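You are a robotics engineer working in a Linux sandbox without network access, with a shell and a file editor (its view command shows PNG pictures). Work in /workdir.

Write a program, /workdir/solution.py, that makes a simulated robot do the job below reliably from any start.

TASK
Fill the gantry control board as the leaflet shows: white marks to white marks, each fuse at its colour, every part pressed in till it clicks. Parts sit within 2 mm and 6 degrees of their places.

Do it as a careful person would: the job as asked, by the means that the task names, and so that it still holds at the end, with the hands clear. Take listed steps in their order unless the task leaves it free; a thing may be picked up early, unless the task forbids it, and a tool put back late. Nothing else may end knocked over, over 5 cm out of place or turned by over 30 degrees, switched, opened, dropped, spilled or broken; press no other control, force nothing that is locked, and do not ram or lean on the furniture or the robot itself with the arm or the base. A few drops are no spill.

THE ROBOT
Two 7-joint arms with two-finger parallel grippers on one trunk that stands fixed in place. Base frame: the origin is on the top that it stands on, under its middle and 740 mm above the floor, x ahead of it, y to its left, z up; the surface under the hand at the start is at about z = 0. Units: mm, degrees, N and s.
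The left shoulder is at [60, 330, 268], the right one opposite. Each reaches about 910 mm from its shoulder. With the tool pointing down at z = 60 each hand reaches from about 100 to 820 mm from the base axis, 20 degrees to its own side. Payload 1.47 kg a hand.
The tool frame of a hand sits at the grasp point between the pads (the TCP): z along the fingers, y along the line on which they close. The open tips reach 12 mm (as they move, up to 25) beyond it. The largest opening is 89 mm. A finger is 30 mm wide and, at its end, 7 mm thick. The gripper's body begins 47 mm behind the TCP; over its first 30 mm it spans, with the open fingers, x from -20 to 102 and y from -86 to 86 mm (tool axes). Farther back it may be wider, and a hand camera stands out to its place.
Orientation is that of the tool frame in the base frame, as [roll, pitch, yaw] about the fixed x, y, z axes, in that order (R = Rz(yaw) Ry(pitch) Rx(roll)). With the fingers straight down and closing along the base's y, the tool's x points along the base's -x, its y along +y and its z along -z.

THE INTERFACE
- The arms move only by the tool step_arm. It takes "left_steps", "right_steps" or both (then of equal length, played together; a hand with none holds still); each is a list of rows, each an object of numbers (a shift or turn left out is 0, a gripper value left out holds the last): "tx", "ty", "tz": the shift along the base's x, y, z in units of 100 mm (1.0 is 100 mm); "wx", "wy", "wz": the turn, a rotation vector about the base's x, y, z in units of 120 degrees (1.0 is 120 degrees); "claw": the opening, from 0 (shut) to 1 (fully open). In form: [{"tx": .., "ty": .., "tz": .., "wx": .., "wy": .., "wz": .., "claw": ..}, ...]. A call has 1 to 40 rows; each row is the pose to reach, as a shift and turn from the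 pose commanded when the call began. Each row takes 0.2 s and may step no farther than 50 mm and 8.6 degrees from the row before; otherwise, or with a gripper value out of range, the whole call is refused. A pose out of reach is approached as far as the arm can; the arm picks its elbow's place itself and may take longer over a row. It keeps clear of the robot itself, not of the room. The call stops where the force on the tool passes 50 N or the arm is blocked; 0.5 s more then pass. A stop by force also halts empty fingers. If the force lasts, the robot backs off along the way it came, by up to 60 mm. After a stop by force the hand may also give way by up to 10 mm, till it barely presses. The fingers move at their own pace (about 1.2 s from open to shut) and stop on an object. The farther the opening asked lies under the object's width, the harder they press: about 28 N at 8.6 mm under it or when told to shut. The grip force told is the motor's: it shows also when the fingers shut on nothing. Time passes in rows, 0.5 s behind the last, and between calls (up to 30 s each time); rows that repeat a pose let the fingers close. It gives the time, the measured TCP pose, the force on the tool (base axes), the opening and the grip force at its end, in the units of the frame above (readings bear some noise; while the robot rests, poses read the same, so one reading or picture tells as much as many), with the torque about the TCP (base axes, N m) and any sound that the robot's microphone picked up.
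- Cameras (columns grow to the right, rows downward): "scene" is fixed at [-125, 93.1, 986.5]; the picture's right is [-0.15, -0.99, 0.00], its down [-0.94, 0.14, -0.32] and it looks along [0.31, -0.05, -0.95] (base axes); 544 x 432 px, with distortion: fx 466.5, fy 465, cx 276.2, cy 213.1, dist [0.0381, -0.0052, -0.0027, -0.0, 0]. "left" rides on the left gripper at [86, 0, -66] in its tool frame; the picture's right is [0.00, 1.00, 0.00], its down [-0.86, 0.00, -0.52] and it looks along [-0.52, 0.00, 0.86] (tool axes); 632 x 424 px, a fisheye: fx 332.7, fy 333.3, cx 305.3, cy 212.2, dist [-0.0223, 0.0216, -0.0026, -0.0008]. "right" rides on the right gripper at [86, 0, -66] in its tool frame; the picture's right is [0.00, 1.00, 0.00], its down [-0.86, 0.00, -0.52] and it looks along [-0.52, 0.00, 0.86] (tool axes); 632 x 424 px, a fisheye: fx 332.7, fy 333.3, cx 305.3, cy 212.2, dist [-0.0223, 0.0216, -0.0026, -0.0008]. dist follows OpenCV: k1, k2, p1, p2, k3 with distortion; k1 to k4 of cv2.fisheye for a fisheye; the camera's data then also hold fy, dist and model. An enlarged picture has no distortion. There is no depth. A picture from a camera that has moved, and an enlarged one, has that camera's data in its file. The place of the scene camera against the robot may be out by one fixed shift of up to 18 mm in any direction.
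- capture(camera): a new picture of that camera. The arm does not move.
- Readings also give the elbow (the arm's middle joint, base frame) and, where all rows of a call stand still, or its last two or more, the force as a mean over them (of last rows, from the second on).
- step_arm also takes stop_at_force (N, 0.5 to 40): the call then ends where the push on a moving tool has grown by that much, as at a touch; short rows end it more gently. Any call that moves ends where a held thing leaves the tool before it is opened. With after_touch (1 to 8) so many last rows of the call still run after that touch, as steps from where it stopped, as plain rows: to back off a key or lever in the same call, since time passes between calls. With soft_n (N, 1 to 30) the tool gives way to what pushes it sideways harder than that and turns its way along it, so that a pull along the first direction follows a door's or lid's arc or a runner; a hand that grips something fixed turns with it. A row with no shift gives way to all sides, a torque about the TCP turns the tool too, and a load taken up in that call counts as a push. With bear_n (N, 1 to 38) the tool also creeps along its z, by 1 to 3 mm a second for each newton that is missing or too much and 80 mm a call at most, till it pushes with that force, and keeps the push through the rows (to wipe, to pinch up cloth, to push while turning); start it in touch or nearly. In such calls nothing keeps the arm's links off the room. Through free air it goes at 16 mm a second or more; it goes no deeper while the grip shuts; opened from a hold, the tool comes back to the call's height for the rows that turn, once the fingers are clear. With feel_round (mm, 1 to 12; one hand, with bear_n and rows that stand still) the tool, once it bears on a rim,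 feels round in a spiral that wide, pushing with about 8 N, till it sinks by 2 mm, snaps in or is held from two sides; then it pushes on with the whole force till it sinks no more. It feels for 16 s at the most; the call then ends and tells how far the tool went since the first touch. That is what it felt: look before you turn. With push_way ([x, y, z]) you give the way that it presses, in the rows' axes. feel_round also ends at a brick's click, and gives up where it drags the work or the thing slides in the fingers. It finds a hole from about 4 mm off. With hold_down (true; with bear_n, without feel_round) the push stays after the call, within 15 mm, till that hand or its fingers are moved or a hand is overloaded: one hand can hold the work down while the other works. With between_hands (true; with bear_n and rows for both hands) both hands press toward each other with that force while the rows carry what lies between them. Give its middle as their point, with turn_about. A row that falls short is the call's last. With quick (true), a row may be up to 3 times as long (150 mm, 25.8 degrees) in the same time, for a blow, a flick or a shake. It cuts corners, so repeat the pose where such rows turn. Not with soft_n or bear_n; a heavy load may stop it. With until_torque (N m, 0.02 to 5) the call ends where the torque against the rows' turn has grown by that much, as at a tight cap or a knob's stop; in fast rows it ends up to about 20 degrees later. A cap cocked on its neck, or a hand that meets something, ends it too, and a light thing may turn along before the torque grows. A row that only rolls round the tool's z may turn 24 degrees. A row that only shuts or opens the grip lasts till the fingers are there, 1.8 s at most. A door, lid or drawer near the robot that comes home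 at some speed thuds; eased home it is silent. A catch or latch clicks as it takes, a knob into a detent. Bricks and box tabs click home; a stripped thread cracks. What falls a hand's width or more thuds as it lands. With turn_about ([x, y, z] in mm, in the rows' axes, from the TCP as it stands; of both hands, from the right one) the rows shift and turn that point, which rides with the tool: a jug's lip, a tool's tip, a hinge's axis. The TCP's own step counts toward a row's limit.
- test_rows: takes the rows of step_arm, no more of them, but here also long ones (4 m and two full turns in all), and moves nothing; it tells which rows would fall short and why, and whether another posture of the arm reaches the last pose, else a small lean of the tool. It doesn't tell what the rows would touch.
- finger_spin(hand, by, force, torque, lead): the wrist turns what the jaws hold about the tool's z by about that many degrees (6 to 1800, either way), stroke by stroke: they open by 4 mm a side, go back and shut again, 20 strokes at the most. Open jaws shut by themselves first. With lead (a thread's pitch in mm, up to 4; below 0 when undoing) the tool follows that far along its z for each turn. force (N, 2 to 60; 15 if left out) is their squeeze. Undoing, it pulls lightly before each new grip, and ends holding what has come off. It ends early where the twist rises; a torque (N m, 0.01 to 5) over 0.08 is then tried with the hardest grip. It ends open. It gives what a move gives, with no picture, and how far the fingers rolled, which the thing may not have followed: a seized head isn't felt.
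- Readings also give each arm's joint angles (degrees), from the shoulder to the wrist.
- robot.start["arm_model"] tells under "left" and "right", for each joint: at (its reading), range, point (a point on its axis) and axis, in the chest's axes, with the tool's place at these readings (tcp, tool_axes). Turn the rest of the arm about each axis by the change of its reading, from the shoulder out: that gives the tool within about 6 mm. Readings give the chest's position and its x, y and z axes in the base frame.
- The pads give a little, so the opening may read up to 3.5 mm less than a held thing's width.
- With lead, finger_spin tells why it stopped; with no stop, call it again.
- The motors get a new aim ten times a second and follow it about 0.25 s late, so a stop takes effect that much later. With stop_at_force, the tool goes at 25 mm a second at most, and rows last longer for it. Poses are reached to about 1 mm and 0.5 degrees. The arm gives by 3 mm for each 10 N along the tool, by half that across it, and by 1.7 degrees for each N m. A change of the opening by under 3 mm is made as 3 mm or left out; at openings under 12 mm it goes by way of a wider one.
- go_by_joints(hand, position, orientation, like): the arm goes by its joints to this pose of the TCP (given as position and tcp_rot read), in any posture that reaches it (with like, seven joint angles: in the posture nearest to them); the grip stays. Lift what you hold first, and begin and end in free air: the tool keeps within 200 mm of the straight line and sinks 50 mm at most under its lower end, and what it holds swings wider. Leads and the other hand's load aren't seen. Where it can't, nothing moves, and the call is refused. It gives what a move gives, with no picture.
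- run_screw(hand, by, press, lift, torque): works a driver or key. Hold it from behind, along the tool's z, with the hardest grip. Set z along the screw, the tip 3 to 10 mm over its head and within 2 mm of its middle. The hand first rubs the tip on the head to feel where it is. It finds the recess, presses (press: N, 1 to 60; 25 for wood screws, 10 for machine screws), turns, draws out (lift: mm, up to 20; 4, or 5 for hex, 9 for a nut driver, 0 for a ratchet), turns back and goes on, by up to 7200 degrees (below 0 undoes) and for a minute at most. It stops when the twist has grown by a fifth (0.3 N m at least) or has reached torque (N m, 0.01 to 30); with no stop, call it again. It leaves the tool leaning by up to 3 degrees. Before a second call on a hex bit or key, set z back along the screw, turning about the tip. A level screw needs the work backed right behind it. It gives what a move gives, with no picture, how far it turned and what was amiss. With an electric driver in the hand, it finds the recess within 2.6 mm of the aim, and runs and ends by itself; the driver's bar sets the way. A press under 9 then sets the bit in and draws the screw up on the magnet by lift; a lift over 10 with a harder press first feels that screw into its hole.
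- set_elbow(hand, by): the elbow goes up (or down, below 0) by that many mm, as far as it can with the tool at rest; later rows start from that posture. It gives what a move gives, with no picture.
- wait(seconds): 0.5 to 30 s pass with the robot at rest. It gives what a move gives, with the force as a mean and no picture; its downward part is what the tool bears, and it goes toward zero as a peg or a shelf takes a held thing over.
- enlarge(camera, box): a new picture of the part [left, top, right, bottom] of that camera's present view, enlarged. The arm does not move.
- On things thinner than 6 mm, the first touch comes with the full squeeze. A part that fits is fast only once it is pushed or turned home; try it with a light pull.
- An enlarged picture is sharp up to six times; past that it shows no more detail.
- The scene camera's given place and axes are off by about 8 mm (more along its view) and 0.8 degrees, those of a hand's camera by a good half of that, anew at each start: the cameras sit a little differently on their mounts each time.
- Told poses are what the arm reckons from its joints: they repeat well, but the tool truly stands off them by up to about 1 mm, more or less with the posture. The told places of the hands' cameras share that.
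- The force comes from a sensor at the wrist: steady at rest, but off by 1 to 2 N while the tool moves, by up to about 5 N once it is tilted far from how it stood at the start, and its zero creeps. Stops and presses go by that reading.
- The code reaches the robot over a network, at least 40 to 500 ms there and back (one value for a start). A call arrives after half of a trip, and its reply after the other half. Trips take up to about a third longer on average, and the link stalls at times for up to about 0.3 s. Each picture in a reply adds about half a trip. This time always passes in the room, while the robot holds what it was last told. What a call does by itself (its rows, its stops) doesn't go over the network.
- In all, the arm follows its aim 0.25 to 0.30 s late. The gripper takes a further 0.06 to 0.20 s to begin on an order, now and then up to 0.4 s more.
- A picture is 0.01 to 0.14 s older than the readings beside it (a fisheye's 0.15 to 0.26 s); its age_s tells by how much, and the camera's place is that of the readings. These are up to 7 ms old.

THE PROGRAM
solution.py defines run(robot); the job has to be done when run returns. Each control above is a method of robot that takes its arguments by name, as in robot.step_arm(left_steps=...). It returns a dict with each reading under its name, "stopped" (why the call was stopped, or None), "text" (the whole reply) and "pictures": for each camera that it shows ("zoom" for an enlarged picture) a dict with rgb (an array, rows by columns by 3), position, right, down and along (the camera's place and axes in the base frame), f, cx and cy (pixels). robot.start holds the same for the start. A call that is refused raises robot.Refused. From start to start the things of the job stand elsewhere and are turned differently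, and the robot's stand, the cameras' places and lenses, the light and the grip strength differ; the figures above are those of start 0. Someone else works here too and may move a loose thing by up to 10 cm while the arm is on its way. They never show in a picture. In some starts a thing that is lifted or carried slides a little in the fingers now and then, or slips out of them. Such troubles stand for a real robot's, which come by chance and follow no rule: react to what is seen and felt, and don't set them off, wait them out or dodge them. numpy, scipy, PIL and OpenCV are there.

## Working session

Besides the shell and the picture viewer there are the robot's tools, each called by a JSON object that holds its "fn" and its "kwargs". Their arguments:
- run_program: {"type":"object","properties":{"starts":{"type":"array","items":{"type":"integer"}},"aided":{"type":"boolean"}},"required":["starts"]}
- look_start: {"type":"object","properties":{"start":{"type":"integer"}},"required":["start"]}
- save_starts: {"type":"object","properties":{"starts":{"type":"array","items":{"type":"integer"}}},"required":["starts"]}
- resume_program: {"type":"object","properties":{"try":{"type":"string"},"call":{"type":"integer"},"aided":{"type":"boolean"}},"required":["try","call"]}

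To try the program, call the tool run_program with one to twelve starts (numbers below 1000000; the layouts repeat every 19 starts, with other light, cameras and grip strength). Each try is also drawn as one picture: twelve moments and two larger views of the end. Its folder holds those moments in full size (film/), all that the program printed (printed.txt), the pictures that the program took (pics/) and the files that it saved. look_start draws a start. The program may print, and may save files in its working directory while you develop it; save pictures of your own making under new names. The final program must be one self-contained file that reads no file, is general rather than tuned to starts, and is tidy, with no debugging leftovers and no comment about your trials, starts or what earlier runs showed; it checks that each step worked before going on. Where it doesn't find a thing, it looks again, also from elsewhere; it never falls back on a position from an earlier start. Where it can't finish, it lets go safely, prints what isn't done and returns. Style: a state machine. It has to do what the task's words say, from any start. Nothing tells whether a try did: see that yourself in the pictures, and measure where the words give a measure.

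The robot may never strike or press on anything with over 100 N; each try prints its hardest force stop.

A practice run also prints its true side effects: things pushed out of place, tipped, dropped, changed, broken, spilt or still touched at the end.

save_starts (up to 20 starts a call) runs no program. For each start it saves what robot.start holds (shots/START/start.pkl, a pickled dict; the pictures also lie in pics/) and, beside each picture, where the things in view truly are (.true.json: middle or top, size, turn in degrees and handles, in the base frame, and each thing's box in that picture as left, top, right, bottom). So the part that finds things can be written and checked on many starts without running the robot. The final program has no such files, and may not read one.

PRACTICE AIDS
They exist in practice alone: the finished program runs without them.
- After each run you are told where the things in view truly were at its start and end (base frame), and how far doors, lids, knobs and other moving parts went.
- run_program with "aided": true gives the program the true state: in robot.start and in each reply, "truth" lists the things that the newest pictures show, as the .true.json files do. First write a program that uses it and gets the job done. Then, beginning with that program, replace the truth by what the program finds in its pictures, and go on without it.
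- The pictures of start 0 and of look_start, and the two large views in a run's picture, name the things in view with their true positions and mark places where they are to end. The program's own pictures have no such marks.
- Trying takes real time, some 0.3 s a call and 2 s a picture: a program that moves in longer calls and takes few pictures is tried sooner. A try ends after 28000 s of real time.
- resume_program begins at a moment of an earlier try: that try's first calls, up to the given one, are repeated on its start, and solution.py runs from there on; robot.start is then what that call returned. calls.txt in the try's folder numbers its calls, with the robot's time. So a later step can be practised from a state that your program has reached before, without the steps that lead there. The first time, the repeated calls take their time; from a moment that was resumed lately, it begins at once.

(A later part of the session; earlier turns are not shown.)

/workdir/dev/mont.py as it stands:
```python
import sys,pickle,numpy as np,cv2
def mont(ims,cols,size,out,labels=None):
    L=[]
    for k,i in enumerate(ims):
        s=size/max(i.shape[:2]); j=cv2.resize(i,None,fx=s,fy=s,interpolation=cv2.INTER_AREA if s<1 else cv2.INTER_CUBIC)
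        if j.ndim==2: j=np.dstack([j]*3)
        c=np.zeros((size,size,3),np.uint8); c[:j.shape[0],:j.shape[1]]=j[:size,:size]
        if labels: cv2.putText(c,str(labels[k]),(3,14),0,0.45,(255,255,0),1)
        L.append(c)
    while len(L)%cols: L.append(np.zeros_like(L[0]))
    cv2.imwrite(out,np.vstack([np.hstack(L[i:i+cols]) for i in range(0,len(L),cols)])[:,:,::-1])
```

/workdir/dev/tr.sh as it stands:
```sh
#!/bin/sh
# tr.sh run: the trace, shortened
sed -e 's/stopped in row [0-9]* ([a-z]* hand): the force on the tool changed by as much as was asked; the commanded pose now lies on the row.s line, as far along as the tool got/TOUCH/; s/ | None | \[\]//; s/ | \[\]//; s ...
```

View /workdir/runs/021_start4/film.png

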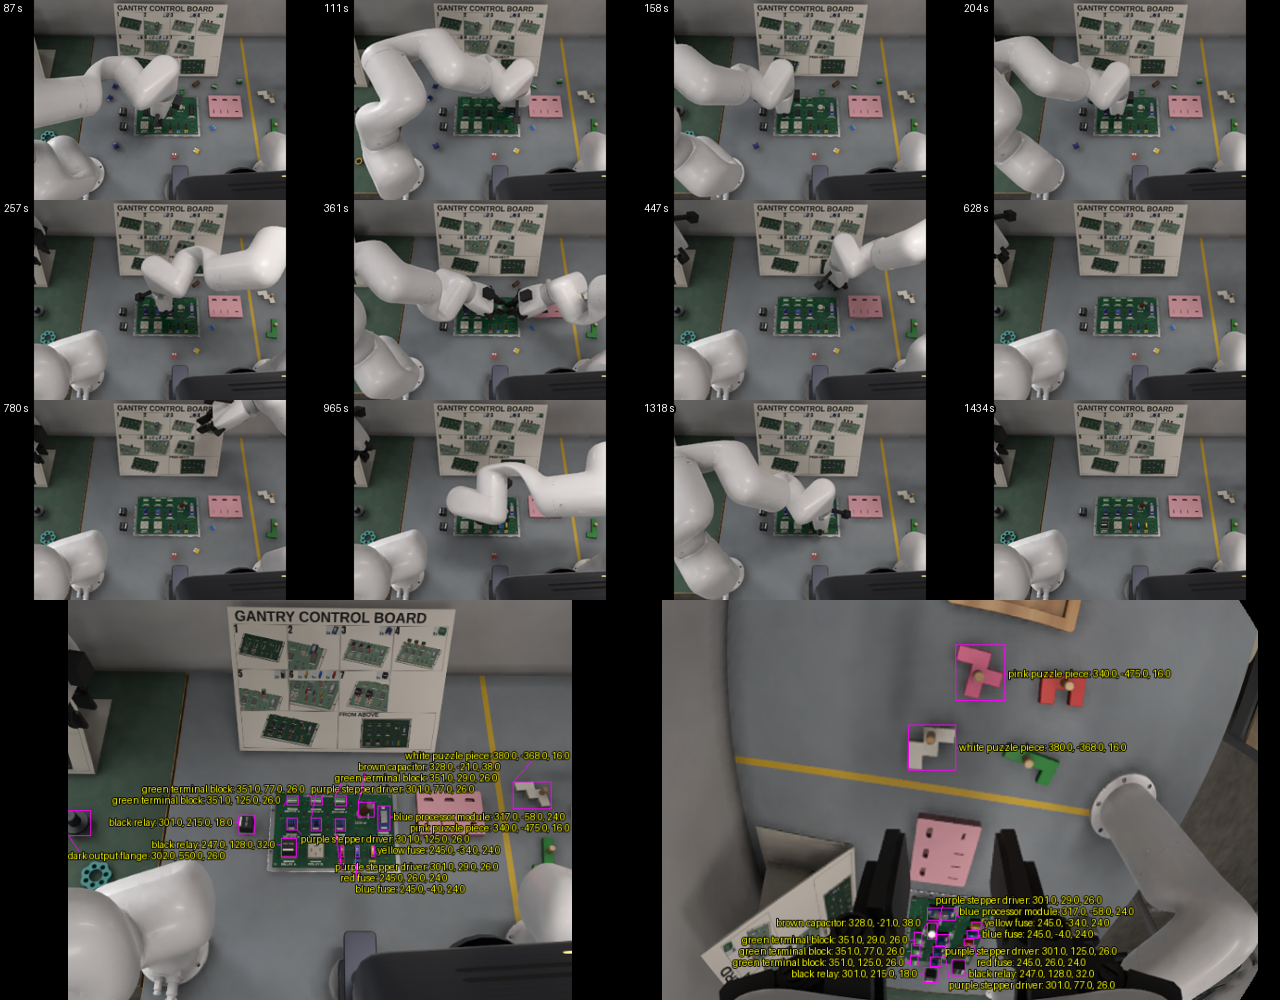

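```bash
cd /workdir; dev/tr.sh 021 | grep -v "^ #.*{} pos" | cut -c1-210 | tail -n +211 | grep -v "^\[.*\(pick\|route\|choose\)" | head -230
```

```text
[395 t=514 real=639] verify 2200 uF
 height None ((0.0), ([0.07, -0.02, -0.81, -0.01, 0.43, 0.06]))
[397 t=515 real=641] search 2200 uF
[401 t=521 real=649] locate 2200 uF
[401 t=521 real=649] survey 2200 uF
[439 t=566 real=721] locate 2200 uF
[439 t=566 real=721] survey 2200 uF
[474 t=618 real=788] locate 2200 uF
[474 t=618 real=788] survey 2200 uF
[512 t=669 real=853] locate 2200 uF
 inspect [239.74 115.53 21.07] None
[519 t=687 real=873] locate 2200 uF
[519 t=687 real=873] survey 2200 uF
[557 t=732 real=929] locate 2200 uF
[557 t=732 real=929] survey 2200 uF
 REFUSED go_by_joints it found no way there; nothing moved
 REFUSED go_by_joints it found no way there; nothing moved
 REFUSED go_by_joints it found no way there; nothing moved
 REFUSED go_by_joints it found no way there; nothing moved
 REFUSED go_by_joints it found no way there; nothing moved
 REFUSED go_by_joints it found no way there; nothing moved
 REFUSED go_by_joints it found no way there; nothing moved
[596 t=790 real=990] locate 2200 uF
[596 t=790 real=990] survey 2200 uF
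[596 t=790 real=990] give_up 2200 uF
[596 t=790 real=990] locate 20 A
 inspect [152.55 -70.44 1.77] (([152.52, -70.83, 2.66]), ([-0. , 1. , -0.01]), 0.71)
[602 t=802 real=1001] approach 20 A
 plan [152.52 -70.83 2.78] ('left', 6.8, 'hold0 w19 +13 z[0. -1. 0.01] x[0. -0.01 -1.] tip[0. -2.29 -10.99] A18')
 followed#121 yellow fuse worth 0.83 moved [0.38 -0.31 -0.1] turned [-0.09 -0.02 -0.]
 #610 left {'saf': 4.0} pos [159.9, -58.8, 25.1] F [-0.2, -0.1, 1.3] w 31.4 g 0.1 | TOUCH
 followed#122 yellow fuse worth 0.49 moved [-0.49 -1.04 -0.15] turned [0.05 0.16 -0.14]
 meeting hold0 w19 +13 z[0. -1. 0.01] x[0. -0.01 -1.] tip[-0.05 -1.8 -12.32] A8 -> hold0 w19 +11 z[0. 0. -1.] x[0. 1. 0.] tip[0. 0. 5.27] A40 [('left', ([289.89, 46.76, 91.16]), ([0. , -0.71, -0.7])), ('right',
[616 t=820 real=1021] pass_over 20 A
 followed#123 yellow fuse worth 0.30 moved [0.06 -0.09 0.2] turned [0.68 0.15 -0.13]
 followed#124 yellow fuse worth 0.69 moved [-0.69 1.27 0.11] turned [-1.7 1.57 0.4]
 #627 right {'saf': 4.0} pos [290.4, 1.5, 105.1] F [0.9, 0.0, -0.7] w 29.6 g 0.1
 followed#125 yellow fuse worth 0.62 moved [0.08 -0.16 0.13] turned [-0.83 0.02 0.02]
[632 t=850 real=1065] insert 20 A
 followed#126 yellow fuse worth 0.66 moved [-0.01 -0.01 -0.17] turned [-0.83 0.03 0.03]
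 goal [244.41 -34.96 50.7] from here [0.92 0.71 -16.68 -0.03 -0.7 0.] hold0 w19 +11 z[0. 0.03 -1.] x[0. 1. 0.03] tip[0.01 -0.46 4.97] A40
 followed#127 yellow fuse worth 0.60 moved [-0.02 0.06 0.09] turned [-0.25 0.02 0.02]
 goal [244.51 -35.37 50.91] from here [0.82 -0.3 -10.87 -0.03 -0.24 0.04] hold0 w19 +11 z[0. 0.03 -1.] x[0. 1. 0.03] tip[0.02 -0.53 4.88] A43
 #641 right {'saf': 4.0} pos [244.4, -35.1, 57.6] F [0.6, 0.1, 1.4] w 18.9 g 28.0 | TOUCH
 #642 right {'saf': 10} pos [244.8, -35.1, 57.0] F [0.7, -0.6, 2.9] w 18.9 g 27.8 | TOUCH
 #643 right {'saf': 16} pos [244.8, -34.3, 51.0] F [0.7, 0.3, 1.2] w 18.9 g 27.7 | TOUCH | snap
[646 t=868 real=1086] verify 20 A
 height 0.6197452645717738 ((0.6343420896127049), ([0.18, 0.1 , 0.62, -1.11, 0.56, -0.12]))
[648 t=870 real=1088] locate 15 A
 inspect [245.1 -139.59 1.86] (([245.76, -140.03, 3.47]), ([-0., 1., -0.]), 0.6)
[654 t=876 real=1095] approach 15 A
 plan [245.76 -140.03 2.74] ('right', 6.9, 'hold0 w19 +13 z[0. -1. 0.] x[0. -0. -1.] tip[0. -2.21 -11.] A18')
 followed#131 blue fuse worth 0.64 moved [-0.46 0.15 -0.36] turned [-0.05 0.31 0.1]
 #661 right {'saf': 4.0} pos [252.8, -151.8, 24.6] F [0.1, 0.2, 0.8] w 31.8 g 0.4 | TOUCH
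 followed#132 blue fuse worth 0.47 moved [0.07 0.43 0.15] turned [0.12 0.01 -0.]
 meeting hold0 w19 +13 z[0. -1. 0.] x[0. -0. -1.] tip[0.29 -2.15 -11.41] A14 -> hold0 w19 +11 z[0. 0. -1.] x[0. 1. 0.] tip[0. 0. 6.21] A35 [('right', ([289.71, -46.48, 90.94]), ([-0. , 0.71, -0.7])), ('left', (
[667 t=894 real=1119] pass_over 15 A
 followed#133 blue fuse worth 0.38 moved [-0.12 -0.04 -0.47] turned [1.22 -0.01 0.02]
 followed#134 blue fuse worth 0.54 moved [0.68 -1.24 -0.06] turned [-2.12 -0.16 0.22]
 #678 left {'saf': 4.0} pos [290.5, -1.1, 105.2] F [0.5, -0.1, 0.6] w 30.7 g 0.0
 followed#135 blue fuse worth 0.52 moved [-0.01 0.04 0.39] turned [-0.99 -0.02 -0.01]
[683 t=920 real=1160] insert 15 A
 followed#136 blue fuse worth 0.47 moved [-0.05 0.02 -0.12] turned [-0.41 -0.01 -0.02]
 goal [244.92 -3.97 52.21] from here [0.11 -0.89 -16.89 -0.02 -0.11 -0.08] hold0 w19 +11 z[-0. 0.02 -1.] x[-0. 1. 0.02] tip[-0.05 0.04 6.31] A35
 followed#137 blue fuse worth 0.53 moved [-0.06 -0.05 0.09] turned [-0.43 0.01 -0.01]
 goal [244.96 -3.46 52.04] from here [0.58 -0.05 -10.94 -0.03 -0.59 -0.08] hold0 w19 +11 z[0. 0.03 -1.] x[-0. 1. 0.03] tip[-0.06 -0.04 6.22] A35
 #692 left {'saf': 4.0} pos [245.4, -3.7, 59.1] F [0.1, 0.8, 2.0] w 18.9 g 28.4 | TOUCH
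 #693 left {'saf': 10} pos [245.5, -3.7, 59.3] F [0.1, 0.8, 2.3] w 18.9 g 27.4 | TOUCH
 #694 left {'saf': 16} pos [245.4, -4.7, 59.1] F [0.0, -0.5, 2.0] w 18.9 g 28.0 | TOUCH
 #695 left {'saf': 22} pos [245.3, -8.8, 54.2] F [0.1, -0.5, 3.5] w 19.2 g 28.0 | TOUCH
 #696 left {'saf': 28} pos [245.3, -14.1, 47.0] F [-5.9, -1.2, 25.8] w 18.9 g 28.0
[700 t=946 real=1191] verify 15 A
 height None ((0.05063120352661857), ([0.04, 0.01, 4.02, 0.35, 0.88, 0.39]))
[702 t=947 real=1192] search 15 A
[706 t=953 real=1200] locate 15 A
 inspect [243.89 -16.19 14.93] (([244.4 , -15.83, 18.78]), ([0. , 0.96, -0.27]), 0.43)
[712 t=959 real=1208] approach 15 A
 plan [244.4 -15.83 17.29] None
 TROUBLE the fingers have no room round the blue fuse
[712 t=959 real=1208] recover 15 A
[712 t=959 real=1208] locate 15 A
 REFUSED go_by_joints it found no way there; nothing moved
 REFUSED go_by_joints it found no way there; nothing moved
 REFUSED go_by_joints it found no way there; nothing moved
 REFUSED go_by_joints it found no way there; nothing moved
 REFUSED go_by_joints it found no way there; nothing moved
 REFUSED go_by_joints it found no way there; nothing moved
 inspect [244.4 -15.83 17.29] (([244.04, -16.61, 18.87]), ([-0.09, 0.77, 0.63]), 0.45)
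[721 t=970 real=1223] approach 15 A
 plan [244.04 -16.61 19.2] ('right', 11.4, 'hold0 w19 +13 z[0. -0.63 -0.78] x[0. 0.78 -0.63] tip[0. 9.09 -1.34] A25')
 followed#144 blue fuse worth 0.18 moved [0.32 -0.58 0.27] turned [0.38 -3.07 -2.48]
[725 t=978 real=1230] search 15 A
[728 t=981 real=1234] locate 15 A
 inspect [244.02 -16.5 14.89] (([244.49, -15.93, 19.13]), ([0.01, 0.93, -0.37]), 0.54)
[734 t=988 real=1242] approach 15 A
 plan [244.49 -15.93 18.33] ('left', 12.9, 'hold0 w19 +6 z[0. -0.97 -0.24] x[0. -0.24 0.97] tip[0. 2.15 -11.] A13')
 followed#148 blue fuse worth 0.07 moved [-6.2 -10.91 -0.01] turned [-0.85 -72.5 29.33]
[739 t=997 real=1255] search 15 A
[743 t=1003 real=1263] locate 15 A
 inspect [244.47 -16.29 14.85] (([244.32, -15.85, 18.71]), ([0. , 0.92, -0.39]), 0.58)
[749 t=1009 real=1273] approach 15 A
 plan [244.32 -15.85 18.41] ('left', 12.1, 'hold0 w19 +9 z[0. -0.97 -0.22] x[0. -0.22 0.97] tip[0. 2.45 -10.89] A11')
 followed#152 blue fuse worth 0.08 moved [-6.9 -13.37 -0.01] turned [-0.27 -66.48 28.33]
[754 t=1019 real=1281] search 15 A
[758 t=1024 real=1288] locate 15 A
 inspect [244.08 -16.03 14.88] (([244.42, -15.79, 18.46]), ([0.01, 0.91, -0.41]), 0.58)
[764 t=1031 real=1296] approach 15 A
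 plan [244.42 -15.79 18.61] ('left', 12.0, 'hold0 w19 +9 z[0. -0.98 -0.21] x[0. -0.21 0.98] tip[0. 2.1 -10.95] A12')
 followed#156 blue fuse worth 0.08 moved [-6.95 -14.63 -0.06] turned [-0.85 -65.36 29.07]
[769 t=1040 real=1303] search 15 A
[773 t=1045 real=1310] locate 15 A
 inspect [243.86 -15.87 14.94] (([244.45, -15.72, 18.81]), ([0. , 0.93, -0.38]), 0.58)
[779 t=1052 real=1319] approach 15 A
 plan [244.45 -15.72 18.28] ('left', 13.0, 'hold0 w19 +6 z[0. -0.97 -0.24] x[0. -0.24 0.97] tip[0. 2.27 -10.96] A12')
 followed#160 blue fuse worth 0.16 moved [-0.38 -16.38 0.] turned [-0. -2.48 0.96]
[784 t=1062 real=1328] search 15 A
[788 t=1067 real=1334] locate 15 A
 inspect [244.3 -15.71 14.79] (([244.45, -15.91, 18.03]), ([0.01, 0.93, -0.37]), 0.57)
[794 t=1074 real=1344] approach 15 A
 plan [244.45 -15.91 18.27] ('left', 12.9, 'hold0 w19 +6 z[0. -0.97 -0.25] x[0. -0.25 0.97] tip[0. 2.23 -10.99] A13')
 followed#164 blue fuse worth 0.09 moved [-7.38 -13.34 -0.] turned [-0.54 -65.52 26.22]
[799 t=1084 real=1355] search 15 A
[803 t=1091 real=1362] locate 15 A
 inspect [244.19 -16.25 14.76] (([244.28, -15.77, 18.82]), ([0.01, 0.92, -0.39]), 0.58)
[809 t=1098 real=1372] approach 15 A
 plan [244.28 -15.77 18.43] ('left', 12.1, 'hold0 w19 +9 z[0. -0.97 -0.22] x[0. -0.22 0.97] tip[0. 2.45 -10.89] A11')
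 followed#168 blue fuse worth 0.08 moved [-7. -13.34 0.09] turned [-0.48 -66.16 28.18]
[814 t=1107 real=1381] search 15 A
[818 t=1114 real=1390] locate 15 A
 inspect [244.21 -16.11 14.79] (([244.26, -15.96, 18.63]), ([0.01, 0.91, -0.41]), 0.58)
[824 t=1120 real=1401] approach 15 A
 plan [244.26 -15.96 18.63] ('left', 12.0, 'hold0 w19 +9 z[0. -0.98 -0.2] x[0. -0.2 0.98] tip[0. 1.95 -10.97] A12')
 followed#172 blue fuse worth 0.08 moved [-7.09 -13.68 -0.03] turned [-0.61 -64.71 29.28]
[829 t=1129 real=1413] search 15 A
[833 t=1134 real=1420] locate 15 A
 inspect [244.03 -16.06 14.82] (([244.31, -15.83, 18.77]), ([0.01, 0.91, -0.42]), 0.58)
[839 t=1141 real=1430] approach 15 A
 plan [244.31 -15.83 18.64] ('left', 11.8, 'hold0 w19 +9 z[0. -0.98 -0.2] x[0. -0.2 0.98] tip[0. 1.84 -10.98] A12')
 followed#176 blue fuse worth 0.07 moved [-6.44 -13.64 -0.03] turned [-0.38 -66.97 30.68]
[844 t=1150 real=1439] search 15 A
[848 t=1156 real=1447] locate 15 A
 inspect [244.39 -16.25 14.88] (([244.18, -15.97, 18.81]), ([0. , 0.92, -0.38]), 0.58)
[854 t=1162 real=1457] approach 15 A
 plan [244.18 -15.97 18.28] ('left', 12.8, 'hold0 w19 +6 z[0. -0.97 -0.24] x[0. -0.24 0.97] tip[0. 2.02 -11.02] A13')
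 followed#180 blue fuse worth 0.07 moved [-6.32 -11.46 0.05] turned [-0.1 -71.71 29.45]
[859 t=1171 real=1467] search 15 A
[863 t=1176 real=1475] locate 15 A
 inspect [244.3 -15.95 14.71] (([244.32, -15.87, 18.9]), ([-0. , 0.91, -0.41]), 0.58)
[869 t=1182 real=1484] approach 15 A
 plan [244.32 -15.87 18.53] ('right', 12.1, 'hold0 w19 +9 z[0. -0.98 -0.21] x[0. 0.21 -0.98] tip[0. 2.21 -10.92] A11')
 followed#184 blue fuse worth 0.53 moved [0.11 0.17 0.34] turned [-0.04 -0.03 -0.01]
 #876 right {'saf': 4.0} pos [244.5, -18.8, 47.2] F [0.8, 0.0, -0.9] w 28.1 g 0.0
 followed#185 blue fuse worth 0.45 moved [0.43 -0.29 -0.46] turned [-1.89 -0.05 0.04]
 meeting hold0 w19 +9 z[-0. -0.97 -0.24] x[-0. 0.24 -0.97] tip[-0.43 3.21 -11.11] A8 -> hold0 w19 +11 z[0. 0.21 -0.98] x[0. 0.98 0.21] tip[0. -0.03 6.63] A34 [('right', ([290.41, -47.29, 92.42]), ([0. , 0.69, -
[881 t=1196 real=1500] pass_over 15 A
 REFUSED go_by_joints it found no way there; nothing moved
 REFUSED go_by_joints it found no way there; nothing moved
 followed#186 blue fuse worth 0.33 moved [-0.16 0.39 0.11] turned [-0.09 -0.09 0.06]
 followed#187 blue fuse worth 0.34 moved [0.51 -1.26 -0.02] turned [-1.6 -0.06 0.64]
 #893 left {'saf': 4.0} pos [290.8, -1.6, 105.3] F [0.6, -0.1, 0.2] w 30.0 g 0.0
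 followed#188 blue fuse worth 0.37 moved [-0.13 0.23 -0.22] turned [-0.4 -0.05 -0.07]
[898 t=1220 real=1534] insert 15 A
 followed#189 blue fuse worth 0.46 moved [-0.12 -0.2 0.41] turned [0.09 -0.02 -0.04]
 goal [244.99 0.55 51.58] from here [4.24 -1.02 -16.39 -0.13 0.11 -0.06] hold0 w19 +11 z[-0. 0.21 -0.98] x[-0. 0.98 0.21] tip[-0.12 0.24 6.18] A36
 followed#190 blue fuse worth 0.46 moved [-0.13 0.31 -0.84] turned [1.56 -0.02 -0.04]
 goal [244.72 -0.52 52.5] from here [1.55 -0.29 -9.89 -0.14 1.66 -0.06] hold0 w19 +11 z[-0. 0.19 -0.98] x[-0. 0.98 0.19] tip[-0.12 0.67 7.] A33
 #907 left {'saf': 4.0} pos [245.8, -0.4, 59.0] F [0.1, 0.1, 1.5] w 18.9 g 28.2 | TOUCH
 #908 left {'saf': 10} pos [245.9, -0.4, 59.1] F [0.2, 0.0, 1.9] w 18.9 g 27.8 | TOUCH
 #909 left {'saf': 16} pos [245.8, -1.6, 58.8] F [0.1, -0.9, 1.8] w 18.9 g 27.9 | TOUCH
 #910 left {'saf': 22} pos [245.3, -5.8, 55.4] F [-0.1, -1.8, 2.2] w 19.2 g 28.3 | TOUCH
 #911 left {'saf': 28} pos [245.1, -9.9, 49.2] F [-0.5, -1.2, 2.5] w 18.9 g 27.8 | TOUCH
[914 t=1245 real=1569] verify 15 A
 height None ((0.2125055847776577), ([0.02, -0.01, -2.48, 0.98, 0.43, 0.19]))
[916 t=1246 real=1572] search 15 A
[920 t=1253 real=1580] locate 15 A
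 inspect [244.68 -2.2 14.2] (([244.58, -2.03, 23.97]), ([-0.01, 1. , 0.02]), 0.42)
[926 t=1259 real=1589] approach 15 A
 plan [244.58 -2.03 23.97] ('right', 6.5, 'hold0 w19 +13 z[0. -1. -0.02] x[0. 0.02 -1.] tip[0. -2.54 -11.05] A21')
 followed#195 blue fuse worth 0.44 moved [0.15 0.1 0.12] turned [0.09 -0.37 0.05]
 #933 right {'saf': 4.0} pos [244.9, 12.0, 46.1] F [0.2, -0.2, -0.2] w 31.8 g 0.1
 followed#196 blue fuse worth 0.63 moved [-0.05 -0.31 -0.69] turned [1.19 -0.02 0.03]
 meeting hold0 w19 +13 z[-0. -1. 0.] x[-0. -0. -1.] tip[0.04 -2.31 -11.3] A15 -> hold0 w19 +11 z[0. 0. -1.] x[0. 1. 0.] tip[0. 0. 6.4] A35 [('right', ([289.95, -46.37, 90.83]), ([0. , 0.71, -0.71])), ('left', (
[938 t=1276 real=1611] pass_over 15 A
 followed#197 blue fuse worth 0.34 moved [-0.09 -0.03 -0.09] turned [-1.35 0.02 0.]
 followed#198 blue fuse worth 0.58 moved [0.28 -0.53 0.11] turned [0.34 0.12 0.38]
 #949 left {'saf': 4.0} pos [290.0, -1.3, 105.2] F [0.3, 0.0, 0.2] w 30.0 g 0.1
 followed#199 blue fuse worth 0.53 moved [-0.06 -0.3 0.46] turned [-0.68 0. 0.]
[954 t=1301 real=1652] insert 15 A
 followed#200 blue fuse worth 0.48 moved [-0.06 0.07 -0.21] turned [-0.41 -0.02 -0.01]
 goal [244.87 -3.7 51.68] from here [0.08 -0.15 -16.72 -0.17 -0.28 -0.17] hold0 w19 +11 z[-0. 0.02 -1.] x[-0. 1. 0.02] tip[-0.06 -0.38 5.95] A38
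 followed#201 blue fuse worth 0.54 moved [-0.06 0.01 0.02] turned [-0.24 -0.04 -0.04]
 goal [244.98 -3.43 51.85] from here [0.41 -0.35 -10.75 -0.22 -0.59 -0.15] hold0 w19 +11 z[-0. 0.02 -1.] x[-0. 1. 0.02] tip[-0.06 -0.39 5.93] A39
 #963 left {'saf': 4.0} pos [245.4, -3.6, 59.0] F [0.4, 0.3, 1.6] w 18.9 g 28.1 | TOUCH
 #964 left {'saf': 10} pos [245.1, -3.6, 57.7] F [0.3, 0.1, 2.0] w 18.9 g 27.9 | TOUCH
 #965 left {'saf': 16} pos [245.2, -4.8, 52.3] F [0.1, -2.3, 0.2] w 18.9 g 27.7 | TOUCH | snap
[968 t=1320 real=1681] verify 15 A
 height 0.31594996701802947 ((0.3901658971124899), ([0.15, -0.07, 0.32, -0.45, 0.64, 0.05]))
[970 t=1321 real=1683] locate 10 A
 inspect [131.09 12.9 1.85] (([131.5 , 12.72, 2.92]), ([-0., 1., -0.]), 0.7)
[977 t=1332 real=1696] approach 10 A
 plan [131.5 12.72 2.71] ('left', 6.8, 'hold0 w19 +13 z[0. -1. 0.] x[0. -0. -1.] tip[0. -2.18 -11.] A18')
 followed#205 red fuse worth 0.68 moved [-0.2 0.13 -0.7] turned [-0.02 -0.16 -0.03]
 #985 left {'saf': 4.0} pos [145.0, 12.2, 24.8] F [0.5, 1.3, 1.3] w 31.8 g 0.1 | TOUCH
 followed#206 red fuse worth 0.36 moved [-1.47 0.4 0.31] turned [-0.24 0.07 -0.03]
 meeting hold0 w19 +13 z[0. -1. -0.] x[0. 0. -1.] tip[0.35 -2.14 -12.24] A12 -> hold0 w19 +11 z[0. 0. -1.] x[0. 1. 0.] tip[0. 0. 5.46] A40 [('left', ([290.34, 46.41, 91.02]), ([0. , -0.7 , -0.71])), ('right', (
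[991 t=1351 real=1721] pass_over 10 A
 followed#207 red fuse worth 0.21 moved [-0.32 0.14 0.04] turned [0.6 0.09 -0.05]
 followed#208 red fuse worth 0.65 moved [-0.31 1.84 0.39] turned [-0.77 3.49 -0.39]
 #1002 right {'saf': 4.0} pos [290.8, 2.1, 104.5] F [0.3, 0.0, -1.0] w 31.1 g 0.0
 followed#209 red fuse worth 0.62 moved [-0.12 -0.2 0.05] turned [-0.58 -0.01 -0.02]
[1007 t=1380 real=1768] insert 10 A
 followed#210 red fuse worth 0.52 moved [-0.21 0.1 -0.] turned [-1.06 0.01 0.]
 goal [244.59 25.13 50.73] from here [0.92 0.52 -16.85 0.02 -0.72 -0.07] hold0 w19 +11 z[0. 0.03 -1.] x[0. 1. 0.03] tip[0.21 -0.16 4.97] A40
 followed#211 red fuse worth 0.56 moved [-0.14 -0.01 -0.] turned [-0.37 -0.02 -0.02]
 goal [244.62 24.76 51.02] from here [0.3 0.08 -10.88 0.02 -0.41 -0.04] hold0 w19 +11 z[-0. 0.04 -1.] x[-0. 1. 0.04] tip[0.14 -0.17 4.97] A41
 #1016 right {'saf': 4.0} pos [245.0, 24.7, 58.3] F [0.6, -0.8, 1.2] w 19.2 g 27.9 | TOUCH
 #1017 right {'saf': 10} pos [245.0, 24.8, 57.9] F [0.5, -0.9, 2.2] w 19.2 g 28.0 | TOUCH
 #1018 right {'saf': 16} pos [244.8, 26.8, 50.4] F [0.0, 2.1, 0.2] w 18.9 g 28.2 | TOUCH | snap
[1021 t=1399 real=1796] verify 10 A
 height 0.7071190786614721 ((0.5730894698162418), ([0.2 , 0.16, 0.71, -0.9 , 0.28, -0.12]))
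[1023 t=1400 real=1798] locate RELAY A
[1023 t=1400 real=1798] approach RELAY A
 plan [239.75 207.94 17.57] ('right', 0.6, 'hold1 w27 +13 z[-0. 0. -1.] x[1. 0. -0.] tip[-0. 0. 10.02] A394')
 followed#213 relay worth 0.76 moved [-1.61 0.28 -0.15] turned [-0.32 -0.27 0.08]
 #1030 right {'saf': 4.0} pos [238.6, 207.9, 45.3] F [0.3, -0.5, -0.3] w 40.0 g 0.0
 followed#214 relay worth 0.53 moved [0.14 0.49 0.7] turned [0.07 0.9 0.06]
[1035 t=1411 real=1813] insert RELAY A
 followed#215 relay worth 0.63 moved [0.07 -0.04 0.04] turned [0.07 -1.18 0.04]
 goal [245.69 127.87 58.79] from here [-0.13 0.1 -20.41 0.2 1.09 -0.2] hold1 w27 +13 z[-0.01 -0. -1.] x[1. -0. -0.01] tip[-0.81 0.04 9.61] A394
 followed#216 relay worth 0.64 moved [-0.01 -0.02 -0.04] turned [0.06 -0.19 0.04]
```

```bash
cd /workdir; python dev/show.py 021_start4 '6,7,8,11,12,29,37,51,52,53,54,55' 400; cat dev/show.py
```

```text
from lib import *
def view_of(l): return View(l['picture'],l.get('camera',told_camera(l['picture'])),[(finger_shape(l['reading'][l['hand']+'_gripper_width']),tool_of(l))])
if __name__=='__main__':
    L=load(sys.argv[1]); I=eval(sys.argv[2]); I=[I] if isinstance(I,int) else list(I); ims=[]
    for i in I:
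        l=L[i]; v=view_of(l); im=(255*(v.rgb/255.)**.7).astype('u1')
        for n,p0,p1,w in l.get('fits',[])[-1:] if len(sys.argv)<5 else []: im=draw(v,kind_of(n).shape,p1,im)
        ims.append(im)
    size=int(sys.argv[3]) if len(sys.argv)>3 else 400
    mont(ims,min(len(ims),1600//size),size,'/workdir/viz/a.png',[f'{i} {L[i]["tag"][0]} {L[i]["hand"]}' for i in I])
```

View /workdir/viz/a.png

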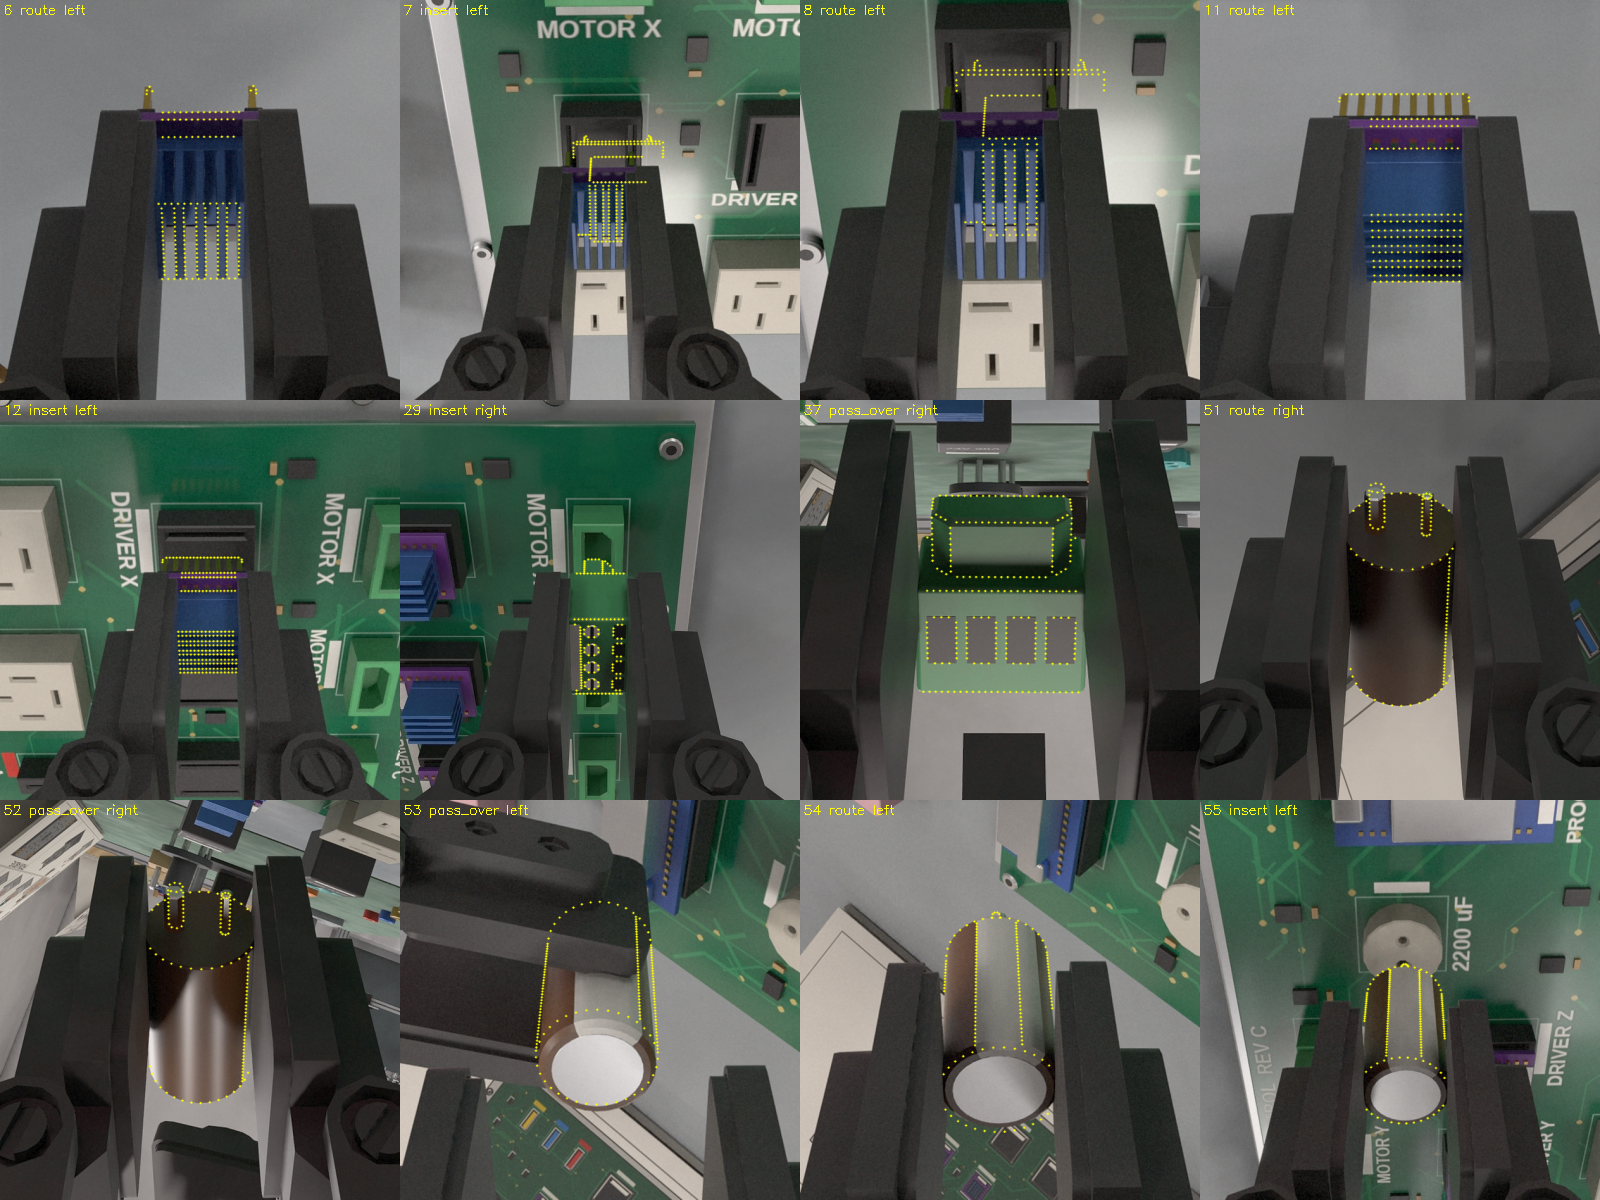

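```bash
cd /workdir; dev/tr.sh 021 | grep -v "^ #.*{} pos" | cut -c1-210 | tail -n 22
```

```text
 followed#213 relay worth 0.76 moved [-1.61 0.28 -0.15] turned [-0.32 -0.27 0.08]
[1027 t=1404 real=1803] pick RELAY A
 #1030 right {'saf': 4.0} pos [238.6, 207.9, 45.3] F [0.3, -0.5, -0.3] w 40.0 g 0.0
[1033 t=1410 real=1811] route RELAY A
 followed#214 relay worth 0.53 moved [0.14 0.49 0.7] turned [0.07 0.9 0.06]
[1035 t=1411 real=1813] insert RELAY A
 followed#215 relay worth 0.63 moved [0.07 -0.04 0.04] turned [0.07 -1.18 0.04]
 goal [245.69 127.87 58.79] from here [-0.13 0.1 -20.41 0.2 1.09 -0.2] hold1 w27 +13 z[-0.01 -0. -1.] x[1. -0. -0.01] tip[-0.81 0.04 9.61] A394
 followed#216 relay worth 0.64 moved [-0.01 -0.02 -0.04] turned [0.06 -0.19 0.04]
 goal [245.8 127.7 58.87] from here [-0.34 0.12 -14.02 0.19 0.3 -0.21] hold1 w27 +13 z[-0.01 -0. -1.] x[1. -0. -0.01] tip[-0.79 0.03 9.65] A394
 #1043 right {'saf': 4.0} pos [246.5, 127.7, 68.2] F [0.7, 0.1, -0.7] w 26.6 g 27.8 | TOUCH
 #1044 right {'saf': 10} pos [246.1, 127.9, 64.5] F [1.6, -0.3, 0.0] w 26.6 g 28.3 | TOUCH
 #1045 right {'saf': 16} pos [246.4, 128.0, 63.0] F [0.8, -0.5, 0.1] w 26.6 g 27.9 | TOUCH
 #1046 right {'saf': 22} pos [246.3, 127.8, 59.9] F [0.5, -1.2, 0.7] w 26.6 g 28.1 | TOUCH | snap
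[1049 t=1430 real=1841] verify RELAY A
 height 0.43393588744629596 ((0.7401043057212138), ([0.09, 0.04, 0.43, -0.01, -0.11, 0.15]))
[1051 t=1431 real=1843] choose RELAY A
[1051 t=1431 real=1843] locate RELAY B
[1051 t=1431 real=1843] survey RELAY B
[1051 t=1431 real=1843] give_up RELAY B
[1051 t=1431 real=1843] choose RELAY B
[1051 t=1431 real=1843] finish None
```

```bash
cd /workdir; python dev/show.py 021_start4 '48,49,50,53,54,56' 530 nofit; head -3 runs/021_start4/calls.txt; sed -n 76,135p runs/021_start4/calls.txt | tr '\n' ';'; cat dev/lib.py; cat dev/fitdims.py | head -60
```

```text
1 1.0 s step_arm
2 1.9 s step_arm
3 4.4 s go_by_joints
76 89.0 s step_arm;77 91.3 s go_by_joints;78 92.4 s wait;79 92.5 s enlarge;80 93.4 s go_by_joints;81 93.5 s test_rows;82 95.4 s step_arm;83 96.8 s step_arm;84 97.1 s test_rows;85 98.5 s step_arm;86 99.5 s wait;87 99.6 s enlarge;88 101.1 s step_arm;89 105.2 s go_by_joints;90 106.3 s wait;91 106.4 s enlarge;92 107.3 s go_by_joints;93 108.4 s wait;94 108.5 s enlarge;95 109.3 s go_by_joints;96 110.8 s step_arm;97 112.6 s step_arm;98 114.6 s step_arm;99 117.8 s step_arm;100 118.9 s step_arm;101 119.0 s test_rows;102 120.4 s step_arm;103 121.4 s wait;104 121.5 s enlarge;105 122.8 s step_arm;106 125.7 s go_by_joints;107 126.7 s wait;108 126.8 s enlarge;109 127.8 s go_by_joints;110 127.8 s test_rows;111 129.8 s step_arm;112 131.4 s step_arm;113 131.4 s test_rows;114 132.8 s step_arm;115 133.9 s wait;116 133.9 s enlarge;117 136.0 s go_by_joints;118 137.1 s wait;119 137.1 s enlarge;120 137.3 s enlarge;121 137.4 s enlarge;122 139.1 s go_by_joints;123 141.9 s step_arm;124 143.3 s step_arm;125 143.3 s test_rows;126 144.7 s step_arm;127 145.9 s step_arm;128 148.5 s go_by_joints;129 149.5 s wait;130 149.6 s enlarge;131 150.5 s go_by_joints;132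 150.6 s test_rows;133 152.6 s step_arm;134 154.2 s step_arm;135 154.2 s test_rows;import glob,sys,pickle,os
sys.path.insert(0,'/workdir/dev')
for _f in sorted(glob.glob('/workdir/src/*.py')): exec(compile(open(_f).read(),_f,'exec'))
from mont import mont
np.set_printoptions(suppress=True,precision=2,linewidth=170)
def draw(view,shape,pose,im=None,col=(255,255,0),gam=.7):
    if im is None: im=(255*(view.rgb/255.)**gam).astype('u1')
    i,p,w=shape.edges_from(apply(inverse(pose),view.eye)); P=apply(pose,p); s=view.shows(P)
    for u in view.project(P[s]): cv2.circle(im,tuple(np.round(u*16).astype(int).tolist()),int(16*1.3),col,-1,cv2.LINE_AA,4)
    return im
import json,time
def truth(s):
    th={}
    for c in ['scene','left','right']:
        for t in json.load(open(f'/workdir/shots/{s%19}/pics/000_{c}.true.json'))['things']: th[(t['name'],tuple(t['centre']))]=t
    return list(th.values())
def kind_of(name):
    return next((k for k in KINDS if k.name in name),None)
def true_parts(s): return [(kind_of(t['name']),t) for t in truth(s) if kind_of(t['name'])]
def load(run):
    L=_load(run)
    for l in L:
        if l['picture']['rgb'].ndim<3: l['picture']['rgb']=cv2.imdecode(l['picture']['rgb'],1)
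    return L
def _load(run):
    return pickle.load(open(glob.glob(f'/workdir/runs/{run}*/log.pkl')[0] if not os.path.isdir(f'/workdir/runs/{run}') else f'/workdir/runs/{run}/log.pkl','rb'))
def tool_of(l,h=None):
    h=h or l['hand']; r=l['reading']; return frame(Rotation.from_euler('xyz',r[h+'_tcp_rot'],degrees=True).as_matrix(),r[h+'_position'])
SURVEYS={13:'010_start13',12:'010_start12',**{s:f'013_start{s}' for s in (2,6,8,11,15,18)}}
from lib import *
def fit_dims(make,P,free,views,poses,rounds=(1.5,1.0,.6,.4,.3),spacing=1.0,st=None):
    P=dict(P); poses=list(poses)
    for reach in rounds:
        sh=make(P).finish(spacing); n=len(free); N=n+6*len(views)
        for k,v in enumerate(views): poses[k]=fit_edges([v],sh,poses[k],spring(3,3) if st is None else st,(reach*1.5,reach)).pose
        def pts(Q):
            s=make(Q); a=np.array([l[0] for l in s.lines]);b=np.array([l[1] for l in s.lines]); return a[sh.line]+(b-a)[sh.line]*sh.share[:,None]
        D=np.stack([(pts({**P,k:P[k]+.01})-sh.points)/.01 for k in free],-1)
        H=np.eye(N)*1e-6;g=np.zeros(N); H[:n,:n]+=np.eye(n)/1.5**2
        for k,v in enumerate(views):
            e=Edges(v,sh,poses[k],reach)
            if len(e.index)<10: H[n+6*k:n+6*k+6,n+6*k:n+6*k+6]+=np.eye(6); continue
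            err,w=e.match(poses[k],reach*.5); S=e.slopes(poses[k]); J=np.zeros((len(err),N))
            J[:,:n]=np.einsum('ij,ijk->ik',S[:,:3],D[e.index]); J[:,n+6*k:n+6*k+6]=S
            W=J.T*(w*e.weight/.15**2); H+=W@J; g+=W@err
            H[n+6*k:n+6*k+6,n+6*k:n+6*k+6]+=spring(2,1) if st is None else st
        d=np.linalg.solve(H,g); sd=np.sqrt(np.diag(np.linalg.inv(H)))
        for i,k in enumerate(free): P[k]+=d[i]
        for k in range(len(views)): poses[k]=poses[k]@twist(d[n+6*k:n+6*k+6])
    print('  '.join(f'{k}={P[k]:.2f}({sd[i]:.2f})' for i,k in enumerate(free)))
    return P,poses
```

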